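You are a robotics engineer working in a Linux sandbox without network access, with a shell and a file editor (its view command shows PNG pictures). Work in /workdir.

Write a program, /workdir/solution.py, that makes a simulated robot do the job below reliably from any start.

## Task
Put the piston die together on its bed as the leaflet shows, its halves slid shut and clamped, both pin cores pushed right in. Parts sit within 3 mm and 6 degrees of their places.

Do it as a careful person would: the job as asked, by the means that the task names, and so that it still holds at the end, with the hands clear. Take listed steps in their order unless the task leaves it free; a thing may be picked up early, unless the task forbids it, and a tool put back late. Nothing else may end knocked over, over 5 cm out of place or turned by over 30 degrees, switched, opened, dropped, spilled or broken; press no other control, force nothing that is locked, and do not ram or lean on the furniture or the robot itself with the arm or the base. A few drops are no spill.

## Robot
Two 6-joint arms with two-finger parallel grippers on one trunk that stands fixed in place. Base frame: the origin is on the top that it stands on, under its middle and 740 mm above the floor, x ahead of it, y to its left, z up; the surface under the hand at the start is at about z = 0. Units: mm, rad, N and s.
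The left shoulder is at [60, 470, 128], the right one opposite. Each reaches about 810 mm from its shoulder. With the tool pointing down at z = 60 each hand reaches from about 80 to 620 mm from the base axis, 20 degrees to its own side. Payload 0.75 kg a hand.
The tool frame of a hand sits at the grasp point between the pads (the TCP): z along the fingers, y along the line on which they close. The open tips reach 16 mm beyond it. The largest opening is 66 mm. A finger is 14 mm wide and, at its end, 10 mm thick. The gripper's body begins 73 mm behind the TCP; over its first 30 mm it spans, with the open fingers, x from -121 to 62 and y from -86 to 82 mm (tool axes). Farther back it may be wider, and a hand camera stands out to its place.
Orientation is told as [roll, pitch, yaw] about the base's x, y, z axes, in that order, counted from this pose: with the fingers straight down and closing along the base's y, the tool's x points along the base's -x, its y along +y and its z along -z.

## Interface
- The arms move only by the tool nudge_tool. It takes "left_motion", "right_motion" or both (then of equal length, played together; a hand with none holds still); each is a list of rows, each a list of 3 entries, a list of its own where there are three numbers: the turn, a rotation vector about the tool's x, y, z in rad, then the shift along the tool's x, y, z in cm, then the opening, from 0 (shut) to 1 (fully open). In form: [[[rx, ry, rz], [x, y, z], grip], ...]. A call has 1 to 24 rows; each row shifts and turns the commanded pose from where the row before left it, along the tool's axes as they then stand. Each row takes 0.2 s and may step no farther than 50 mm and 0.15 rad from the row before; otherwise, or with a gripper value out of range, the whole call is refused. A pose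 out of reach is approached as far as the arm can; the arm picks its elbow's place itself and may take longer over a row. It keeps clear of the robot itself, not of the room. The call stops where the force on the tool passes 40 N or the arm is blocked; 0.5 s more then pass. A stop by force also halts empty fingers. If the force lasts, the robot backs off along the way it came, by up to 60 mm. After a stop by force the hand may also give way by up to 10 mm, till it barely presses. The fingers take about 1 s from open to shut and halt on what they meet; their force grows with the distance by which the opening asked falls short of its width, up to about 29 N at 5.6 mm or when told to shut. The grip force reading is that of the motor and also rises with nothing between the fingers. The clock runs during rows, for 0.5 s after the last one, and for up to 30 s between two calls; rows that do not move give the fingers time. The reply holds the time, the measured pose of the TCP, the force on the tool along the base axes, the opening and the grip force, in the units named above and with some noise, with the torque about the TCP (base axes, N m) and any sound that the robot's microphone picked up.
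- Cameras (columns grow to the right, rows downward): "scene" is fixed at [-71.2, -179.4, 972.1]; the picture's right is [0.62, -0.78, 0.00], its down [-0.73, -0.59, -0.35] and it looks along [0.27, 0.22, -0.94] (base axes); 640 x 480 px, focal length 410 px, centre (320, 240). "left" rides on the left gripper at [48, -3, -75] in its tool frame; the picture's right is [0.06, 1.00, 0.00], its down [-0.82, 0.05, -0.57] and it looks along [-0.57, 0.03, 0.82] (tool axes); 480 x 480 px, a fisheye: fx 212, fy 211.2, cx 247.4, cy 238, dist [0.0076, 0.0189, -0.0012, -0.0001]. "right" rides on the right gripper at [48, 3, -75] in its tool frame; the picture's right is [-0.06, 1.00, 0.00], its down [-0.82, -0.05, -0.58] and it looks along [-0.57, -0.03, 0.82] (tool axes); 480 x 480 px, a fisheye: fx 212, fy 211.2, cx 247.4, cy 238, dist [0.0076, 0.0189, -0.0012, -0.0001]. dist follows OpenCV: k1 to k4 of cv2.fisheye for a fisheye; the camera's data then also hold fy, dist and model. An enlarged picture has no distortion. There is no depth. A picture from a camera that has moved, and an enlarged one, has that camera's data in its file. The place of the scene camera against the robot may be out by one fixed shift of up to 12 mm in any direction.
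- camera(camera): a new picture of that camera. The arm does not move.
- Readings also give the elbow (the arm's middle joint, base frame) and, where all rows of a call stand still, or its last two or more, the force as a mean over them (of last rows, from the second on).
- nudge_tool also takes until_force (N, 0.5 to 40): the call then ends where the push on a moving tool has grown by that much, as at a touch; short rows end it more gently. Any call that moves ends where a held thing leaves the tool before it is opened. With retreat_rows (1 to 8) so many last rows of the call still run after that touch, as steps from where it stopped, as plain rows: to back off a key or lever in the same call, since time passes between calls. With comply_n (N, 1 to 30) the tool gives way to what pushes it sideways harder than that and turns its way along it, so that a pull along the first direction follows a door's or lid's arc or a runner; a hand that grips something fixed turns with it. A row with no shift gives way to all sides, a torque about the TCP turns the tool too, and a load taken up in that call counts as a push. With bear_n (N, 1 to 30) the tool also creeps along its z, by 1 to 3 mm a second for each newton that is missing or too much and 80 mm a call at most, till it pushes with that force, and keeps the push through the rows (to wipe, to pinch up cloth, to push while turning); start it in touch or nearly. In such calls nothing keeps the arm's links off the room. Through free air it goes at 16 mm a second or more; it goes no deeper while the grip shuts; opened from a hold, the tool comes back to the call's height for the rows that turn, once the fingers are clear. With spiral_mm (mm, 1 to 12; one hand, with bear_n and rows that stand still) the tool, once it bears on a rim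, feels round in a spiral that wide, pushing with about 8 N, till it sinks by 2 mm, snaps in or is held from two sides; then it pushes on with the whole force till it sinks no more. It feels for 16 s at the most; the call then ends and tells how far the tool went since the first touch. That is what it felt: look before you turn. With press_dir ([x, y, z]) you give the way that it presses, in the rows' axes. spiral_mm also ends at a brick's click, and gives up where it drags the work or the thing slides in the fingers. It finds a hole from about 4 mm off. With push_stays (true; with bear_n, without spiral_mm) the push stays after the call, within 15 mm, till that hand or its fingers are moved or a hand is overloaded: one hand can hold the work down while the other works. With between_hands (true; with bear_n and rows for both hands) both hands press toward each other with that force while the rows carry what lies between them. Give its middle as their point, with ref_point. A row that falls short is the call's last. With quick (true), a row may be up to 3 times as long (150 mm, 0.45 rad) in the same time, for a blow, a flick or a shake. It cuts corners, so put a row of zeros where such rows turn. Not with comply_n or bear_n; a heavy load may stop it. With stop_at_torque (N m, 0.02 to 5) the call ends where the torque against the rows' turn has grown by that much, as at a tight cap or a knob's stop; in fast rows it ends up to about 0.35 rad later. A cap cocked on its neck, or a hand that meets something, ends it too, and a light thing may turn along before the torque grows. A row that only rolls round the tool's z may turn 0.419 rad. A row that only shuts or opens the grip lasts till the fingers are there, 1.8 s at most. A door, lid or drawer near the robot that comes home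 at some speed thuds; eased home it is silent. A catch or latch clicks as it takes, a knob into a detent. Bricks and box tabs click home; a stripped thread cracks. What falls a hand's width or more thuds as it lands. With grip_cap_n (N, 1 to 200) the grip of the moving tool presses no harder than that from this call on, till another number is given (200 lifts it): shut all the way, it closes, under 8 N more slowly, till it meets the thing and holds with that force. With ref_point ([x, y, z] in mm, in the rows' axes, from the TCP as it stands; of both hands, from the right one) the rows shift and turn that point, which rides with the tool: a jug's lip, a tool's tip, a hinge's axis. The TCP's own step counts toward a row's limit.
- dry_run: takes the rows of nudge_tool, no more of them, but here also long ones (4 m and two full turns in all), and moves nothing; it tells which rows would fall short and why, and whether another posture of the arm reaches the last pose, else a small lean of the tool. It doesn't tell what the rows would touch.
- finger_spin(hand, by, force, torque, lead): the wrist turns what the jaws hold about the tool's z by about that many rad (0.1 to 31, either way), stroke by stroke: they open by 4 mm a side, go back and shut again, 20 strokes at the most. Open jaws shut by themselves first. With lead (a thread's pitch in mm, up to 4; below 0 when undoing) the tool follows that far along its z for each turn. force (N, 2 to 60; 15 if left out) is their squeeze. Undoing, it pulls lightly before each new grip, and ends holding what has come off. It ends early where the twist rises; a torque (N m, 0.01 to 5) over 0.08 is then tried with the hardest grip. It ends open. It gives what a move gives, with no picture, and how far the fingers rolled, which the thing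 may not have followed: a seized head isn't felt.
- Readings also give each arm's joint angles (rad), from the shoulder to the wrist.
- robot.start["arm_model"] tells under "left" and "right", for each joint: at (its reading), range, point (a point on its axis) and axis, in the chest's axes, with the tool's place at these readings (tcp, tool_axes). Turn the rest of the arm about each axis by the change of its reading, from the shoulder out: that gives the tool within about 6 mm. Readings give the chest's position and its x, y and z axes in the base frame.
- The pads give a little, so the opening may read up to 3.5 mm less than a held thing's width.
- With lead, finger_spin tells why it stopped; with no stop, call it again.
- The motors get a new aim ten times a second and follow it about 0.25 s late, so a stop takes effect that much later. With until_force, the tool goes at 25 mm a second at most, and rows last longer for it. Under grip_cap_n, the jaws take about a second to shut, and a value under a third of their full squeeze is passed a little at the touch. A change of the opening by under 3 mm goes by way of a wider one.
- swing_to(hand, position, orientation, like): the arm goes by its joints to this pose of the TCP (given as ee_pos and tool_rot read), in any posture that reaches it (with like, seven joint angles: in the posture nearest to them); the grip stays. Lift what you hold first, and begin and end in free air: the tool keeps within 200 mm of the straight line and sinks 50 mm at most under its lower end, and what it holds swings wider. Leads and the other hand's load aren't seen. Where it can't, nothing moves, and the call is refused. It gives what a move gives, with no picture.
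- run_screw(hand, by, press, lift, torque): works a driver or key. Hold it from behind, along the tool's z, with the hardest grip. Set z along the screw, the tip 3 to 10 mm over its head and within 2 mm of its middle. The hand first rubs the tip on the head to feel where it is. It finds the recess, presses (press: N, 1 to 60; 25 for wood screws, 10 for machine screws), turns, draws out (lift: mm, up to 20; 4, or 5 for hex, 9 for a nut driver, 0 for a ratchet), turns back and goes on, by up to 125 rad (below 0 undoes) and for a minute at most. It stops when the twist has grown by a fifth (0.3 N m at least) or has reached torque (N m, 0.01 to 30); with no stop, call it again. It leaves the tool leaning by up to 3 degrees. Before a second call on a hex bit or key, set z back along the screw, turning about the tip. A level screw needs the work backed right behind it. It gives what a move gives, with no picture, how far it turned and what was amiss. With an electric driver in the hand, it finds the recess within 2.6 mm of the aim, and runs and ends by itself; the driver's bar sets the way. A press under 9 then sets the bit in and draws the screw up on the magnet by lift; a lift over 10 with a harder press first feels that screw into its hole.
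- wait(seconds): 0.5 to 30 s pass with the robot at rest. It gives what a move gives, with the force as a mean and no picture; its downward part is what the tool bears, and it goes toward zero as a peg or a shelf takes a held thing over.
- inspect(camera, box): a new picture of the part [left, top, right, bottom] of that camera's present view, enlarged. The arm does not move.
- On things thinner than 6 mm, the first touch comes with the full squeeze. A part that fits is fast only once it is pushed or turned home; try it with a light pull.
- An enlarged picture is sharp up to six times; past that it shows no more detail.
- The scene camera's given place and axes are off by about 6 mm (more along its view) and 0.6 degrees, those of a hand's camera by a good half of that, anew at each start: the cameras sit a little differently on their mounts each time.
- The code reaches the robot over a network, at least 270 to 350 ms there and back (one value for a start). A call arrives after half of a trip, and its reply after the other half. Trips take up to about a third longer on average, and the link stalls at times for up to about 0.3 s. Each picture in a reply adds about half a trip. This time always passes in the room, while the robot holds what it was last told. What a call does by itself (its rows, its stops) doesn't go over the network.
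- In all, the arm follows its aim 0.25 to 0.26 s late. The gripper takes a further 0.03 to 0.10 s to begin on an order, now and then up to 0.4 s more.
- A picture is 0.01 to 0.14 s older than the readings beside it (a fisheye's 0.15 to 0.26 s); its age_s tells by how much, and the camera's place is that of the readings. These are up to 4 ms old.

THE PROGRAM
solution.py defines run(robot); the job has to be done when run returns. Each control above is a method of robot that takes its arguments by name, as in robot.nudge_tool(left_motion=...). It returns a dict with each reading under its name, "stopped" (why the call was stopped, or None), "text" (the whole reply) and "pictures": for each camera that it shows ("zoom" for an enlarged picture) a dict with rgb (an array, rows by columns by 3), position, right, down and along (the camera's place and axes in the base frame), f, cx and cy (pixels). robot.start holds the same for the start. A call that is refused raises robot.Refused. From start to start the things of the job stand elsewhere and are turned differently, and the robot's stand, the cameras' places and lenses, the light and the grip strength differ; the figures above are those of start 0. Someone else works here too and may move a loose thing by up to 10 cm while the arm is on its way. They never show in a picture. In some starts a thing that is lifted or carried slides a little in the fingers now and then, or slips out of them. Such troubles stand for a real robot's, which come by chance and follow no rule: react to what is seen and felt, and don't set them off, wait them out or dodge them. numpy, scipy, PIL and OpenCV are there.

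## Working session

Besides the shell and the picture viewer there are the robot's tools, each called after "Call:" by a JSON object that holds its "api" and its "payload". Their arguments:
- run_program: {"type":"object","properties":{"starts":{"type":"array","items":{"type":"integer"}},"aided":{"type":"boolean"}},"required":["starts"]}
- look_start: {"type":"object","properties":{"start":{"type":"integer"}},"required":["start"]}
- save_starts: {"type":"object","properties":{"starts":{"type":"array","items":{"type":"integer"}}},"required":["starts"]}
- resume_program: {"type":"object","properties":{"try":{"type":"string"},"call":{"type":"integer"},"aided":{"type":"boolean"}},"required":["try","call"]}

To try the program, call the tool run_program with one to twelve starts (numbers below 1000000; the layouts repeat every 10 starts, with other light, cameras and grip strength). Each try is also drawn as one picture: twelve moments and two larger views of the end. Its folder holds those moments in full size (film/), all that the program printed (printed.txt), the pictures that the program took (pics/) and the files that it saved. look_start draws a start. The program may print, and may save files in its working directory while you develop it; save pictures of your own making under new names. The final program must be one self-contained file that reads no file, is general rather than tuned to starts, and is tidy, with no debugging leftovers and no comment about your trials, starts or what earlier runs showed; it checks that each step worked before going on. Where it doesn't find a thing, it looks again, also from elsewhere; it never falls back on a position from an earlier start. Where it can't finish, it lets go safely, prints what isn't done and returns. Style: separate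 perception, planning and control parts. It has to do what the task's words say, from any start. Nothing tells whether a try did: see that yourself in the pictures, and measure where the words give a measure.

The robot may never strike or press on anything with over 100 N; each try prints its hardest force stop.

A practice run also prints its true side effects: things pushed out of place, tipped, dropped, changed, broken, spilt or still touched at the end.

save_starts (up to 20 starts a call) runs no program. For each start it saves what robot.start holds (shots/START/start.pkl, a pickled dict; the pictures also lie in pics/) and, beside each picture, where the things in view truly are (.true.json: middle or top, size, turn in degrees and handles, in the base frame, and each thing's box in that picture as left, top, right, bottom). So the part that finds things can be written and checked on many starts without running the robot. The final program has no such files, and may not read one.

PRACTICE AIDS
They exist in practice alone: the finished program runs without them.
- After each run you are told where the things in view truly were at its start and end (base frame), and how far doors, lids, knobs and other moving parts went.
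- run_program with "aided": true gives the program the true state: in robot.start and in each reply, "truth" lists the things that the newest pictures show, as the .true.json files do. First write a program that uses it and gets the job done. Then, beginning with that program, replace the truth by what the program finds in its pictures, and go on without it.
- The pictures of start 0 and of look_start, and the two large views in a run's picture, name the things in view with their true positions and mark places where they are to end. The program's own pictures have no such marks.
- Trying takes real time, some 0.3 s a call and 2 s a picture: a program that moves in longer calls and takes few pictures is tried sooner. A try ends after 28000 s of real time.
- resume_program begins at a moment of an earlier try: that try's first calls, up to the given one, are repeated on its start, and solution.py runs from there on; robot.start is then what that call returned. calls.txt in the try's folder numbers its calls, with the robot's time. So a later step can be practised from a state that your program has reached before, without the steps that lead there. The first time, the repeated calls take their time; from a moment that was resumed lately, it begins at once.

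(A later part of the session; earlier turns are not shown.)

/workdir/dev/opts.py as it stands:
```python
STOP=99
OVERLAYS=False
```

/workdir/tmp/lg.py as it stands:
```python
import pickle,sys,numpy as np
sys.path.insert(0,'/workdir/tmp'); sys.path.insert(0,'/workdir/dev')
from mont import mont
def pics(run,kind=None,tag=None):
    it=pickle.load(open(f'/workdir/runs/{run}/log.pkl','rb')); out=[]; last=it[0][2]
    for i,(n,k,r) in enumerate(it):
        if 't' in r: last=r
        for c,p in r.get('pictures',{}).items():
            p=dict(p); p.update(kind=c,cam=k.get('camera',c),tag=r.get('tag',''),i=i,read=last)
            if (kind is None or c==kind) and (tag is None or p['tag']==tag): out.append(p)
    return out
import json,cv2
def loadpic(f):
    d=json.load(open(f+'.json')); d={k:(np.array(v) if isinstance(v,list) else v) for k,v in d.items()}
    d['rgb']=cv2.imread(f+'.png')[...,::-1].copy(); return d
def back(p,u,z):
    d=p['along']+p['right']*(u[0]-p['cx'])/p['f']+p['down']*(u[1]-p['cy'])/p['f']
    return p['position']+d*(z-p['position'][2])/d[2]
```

Call:
{"api": "run_program", "payload": {"starts": [9]}}

```text
start 9: the program ran to its end; ended at 1567 s after 591 calls; force stops 0; side effects: none; picture: runs/023_start9/film.png
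truly, at the start (base frame, mm): side core middle [275.0, 371.0, 28.0], turned 90.0 degrees; side core middle [275.0, 269.0, 28.0], turned -90.0 degrees; wedge core middle [275.0, 320.0, 28.0], turned -90.0 degrees; left die half middle [181.0, 186.0, 24.0], turned -81.0 degrees; die clamp middle [11.0, 130.0, 17.0], turned -71.0 degrees; pin core middle [170.0, 286.0, 15.0], turned 0.0 degrees; dowel middle [206.0, -385.0, 19.0], turned -90.0 degrees; right die half middle [211.0, -169.0, 24.0], turned -81.0 degrees; die clamp middle [89.0, 276.0, 17.0], turned -67.0 degrees; pin core middle [170.0, -286.0, 15.0], turned 180.0 degrees; dowel middle [254.0, -385.0, 19.0], turned -90.0 degrees; ring insert middle [14.0, 276.0, 5.0], turned -119.0 degrees; crown die middle [316.0, -291.0, 12.0], turned -115.0 degrees; feeder sleeve middle [70.0, -37.0, 18.0], turned -101.0 degrees; foam filter middle [75.0, -228.0, 9.0], turned -90.0 degrees; pouring cup middle [11.0, -238.0, 20.0], turned -77.0 degrees
truly, at the end (base frame, mm): side core middle [210.0, 12.0, 35.0], turned 90.0 degrees; side core middle [210.0, -12.0, 35.0], turned -90.0 degrees; wedge core middle [210.0, 0.0, 35.0], turned 90.0 degrees; left die half middle [197.0, 22.0, 46.0], turned -90.0 degrees; die clamp middle [260.0, -1.0, 67.0], turned -90.0 degrees; pin core middle [211.0, 42.0, 42.0], turned 112.0 degrees; dowel middle [206.0, -385.0, 19.0], turned -90.0 degrees; right die half middle [197.0, -22.0, 46.0], turned -90.0 degrees; die clamp middle [134.0, 0.0, 67.0], turned -91.0 degrees; pin core middle [210.0, -41.0, 42.0], turned 6.0 degrees; dowel middle [254.0, -385.0, 19.0], turned -90.0 degrees; ring insert middle [210.0, 0.0, 70.0], turned -118.0 degrees; crown die middle [316.0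, -291.0, 12.0], turned -115.0 degrees; feeder sleeve middle [70.0, -37.0, 18.0], turned -101.0 degrees; foam filter middle [75.0, -228.0, 9.0], turned -90.0 degrees; pouring cup middle [11.0, -238.0, 20.0], turned -77.0 degrees
-0.02  0.06] 0.38
  [304] line 2.62 [1.53 0.04 0.46] 0.23
  [306] line 1.43 [0.78 0.02 0.71] 0.23
  [308] line 1.10 [0.69 0.02 0.84] 0.17
  [310] line 0.83 [0.49 0.01 0.21] 0.27
  [311] feed 21.81 [-0.31 -0.01  0.23] [-1.4  4.1 -0.5]
  [312] feed 12.35 [-0.17 -0.    0.39] [-1.6  4.2 -1.4]
  [313] feed 2.61 [-0.21 -0.    0.07] [-1.8  4.3 -1.1]
  [314] feed 2.30 [ 0.   0.  -0.2] [-4.9 13.7  4.1]
  [315] feed 2.28 [ 0.03  0.   -0.34] [-5.7 19.8  7.1]
  [316] fed 1.05 [-0.04 -0.   -0.79]
    judge [0.43 0.63]
    judge [0.45 0.63]
    judge [0.27 0.47]
    judge [0.25 0.36]
  [318] done [-2.15 -0.13  0.33] 2.28
== 8 right pin core at call 318 t=810 wall=1236 cpu=232 inrobot={'swing_to': 2.3, 'nudge_tool': 670.4, 'camera': 71.5, 'dry_run': 74.4, 'inspect': 179.2}
  [320] grasp right 8.56 [ 0.05 -1.   -0.  ] [ 0.02 -1.    0.  ]
  [325] at grasp [-0.99 -0.69 -0.16]
  [327] held True  [ 0.1  -0.01  0.09] [0.14 1.14 0.38] 20.8
  [333] line 6.80 [-0.56 -0.01  0.31] 0.17
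  [334] feed 22.82 [0.23 0.01 0.02] [-0.8 -3.7 -0.6]
  [335] feed 13.59 [-0.08 -0.    0.46] [-0.4 -5.2 -1.6]
  [336] feed 3.79 [0.76 0.02 0.18] [-1.6 -4.2  0.7]
  [337] feed 1.58 [ 0.6   0.01 -0.36] [ -3.2 -12.7   3.3]
  [338] feed 1.53 [ 0.6   0.01 -0.43] [ -3.8 -17.    5.7]
  [339] feed 1.56 [ 0.66  0.02 -0.56] [ -5.  -18.4   6.8]
  [340] held True  [-0.24  0.06  0.5 ] [-0.03  0.44 -0.16] 20.8
  [340] fed 0.24 [ 0.77  0.02 -1.35]
    judge [0.79 0.66]
  [342] done [1.02 0.05 0.67] 0.62
== 9 ring insert at call 342 t=874 wall=1323 cpu=249 inrobot={'swing_to': 2.3, 'nudge_tool': 723.9, 'camera': 74.9, 'dry_run': 75.0, 'inspect': 190.9}
  [344] grasp left 8.76 [-0.25  0.97  0.  ] [-0.29  0.96  0.  ]
  [350] at grasp [-1.32  0.53 -0.72]
  [352] look failed
  [356] held True  [-0.01  0.04 -0.29] [-0.29 -1.2  -0.08] 50.7
  [358] line 7.22 [-1.6  -1.01  0.  ] 0.89
  [360] line 3.50 [-2.4 -1.   0. ] 0.84
  [362] line 1.05 [-1.16  0.08  0.  ] 0.85
  [364] line 0.85 [0.02 0.47 0.  ] 1.23
  [365] feed 7.92 [ 0.8  -0.36  0.  ] [ 0.4 -0.7  5.5]
  [366] feed 5.95 [0.54 0.01 0.  ] [0.4 2.2 6.2]
    judge [0.59 0.56]
    judge [0.73 0.53]
  [368] done [ 0.37 -0.02  7.18] 0.52
ring insert: the ring insert isn't right home
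  [370] grasp right 47.32 [ 0.29 -0.96  0.  ] [ 0.03 -1.    0.  ]
ring insert: the ring insert isn't where it was
ring insert: the ring insert isn't to be seen
ring insert: the ring insert isn't to be seen
ring insert: the ring insert isn't to be seen
ring insert: the ring insert isn't to be seen
```

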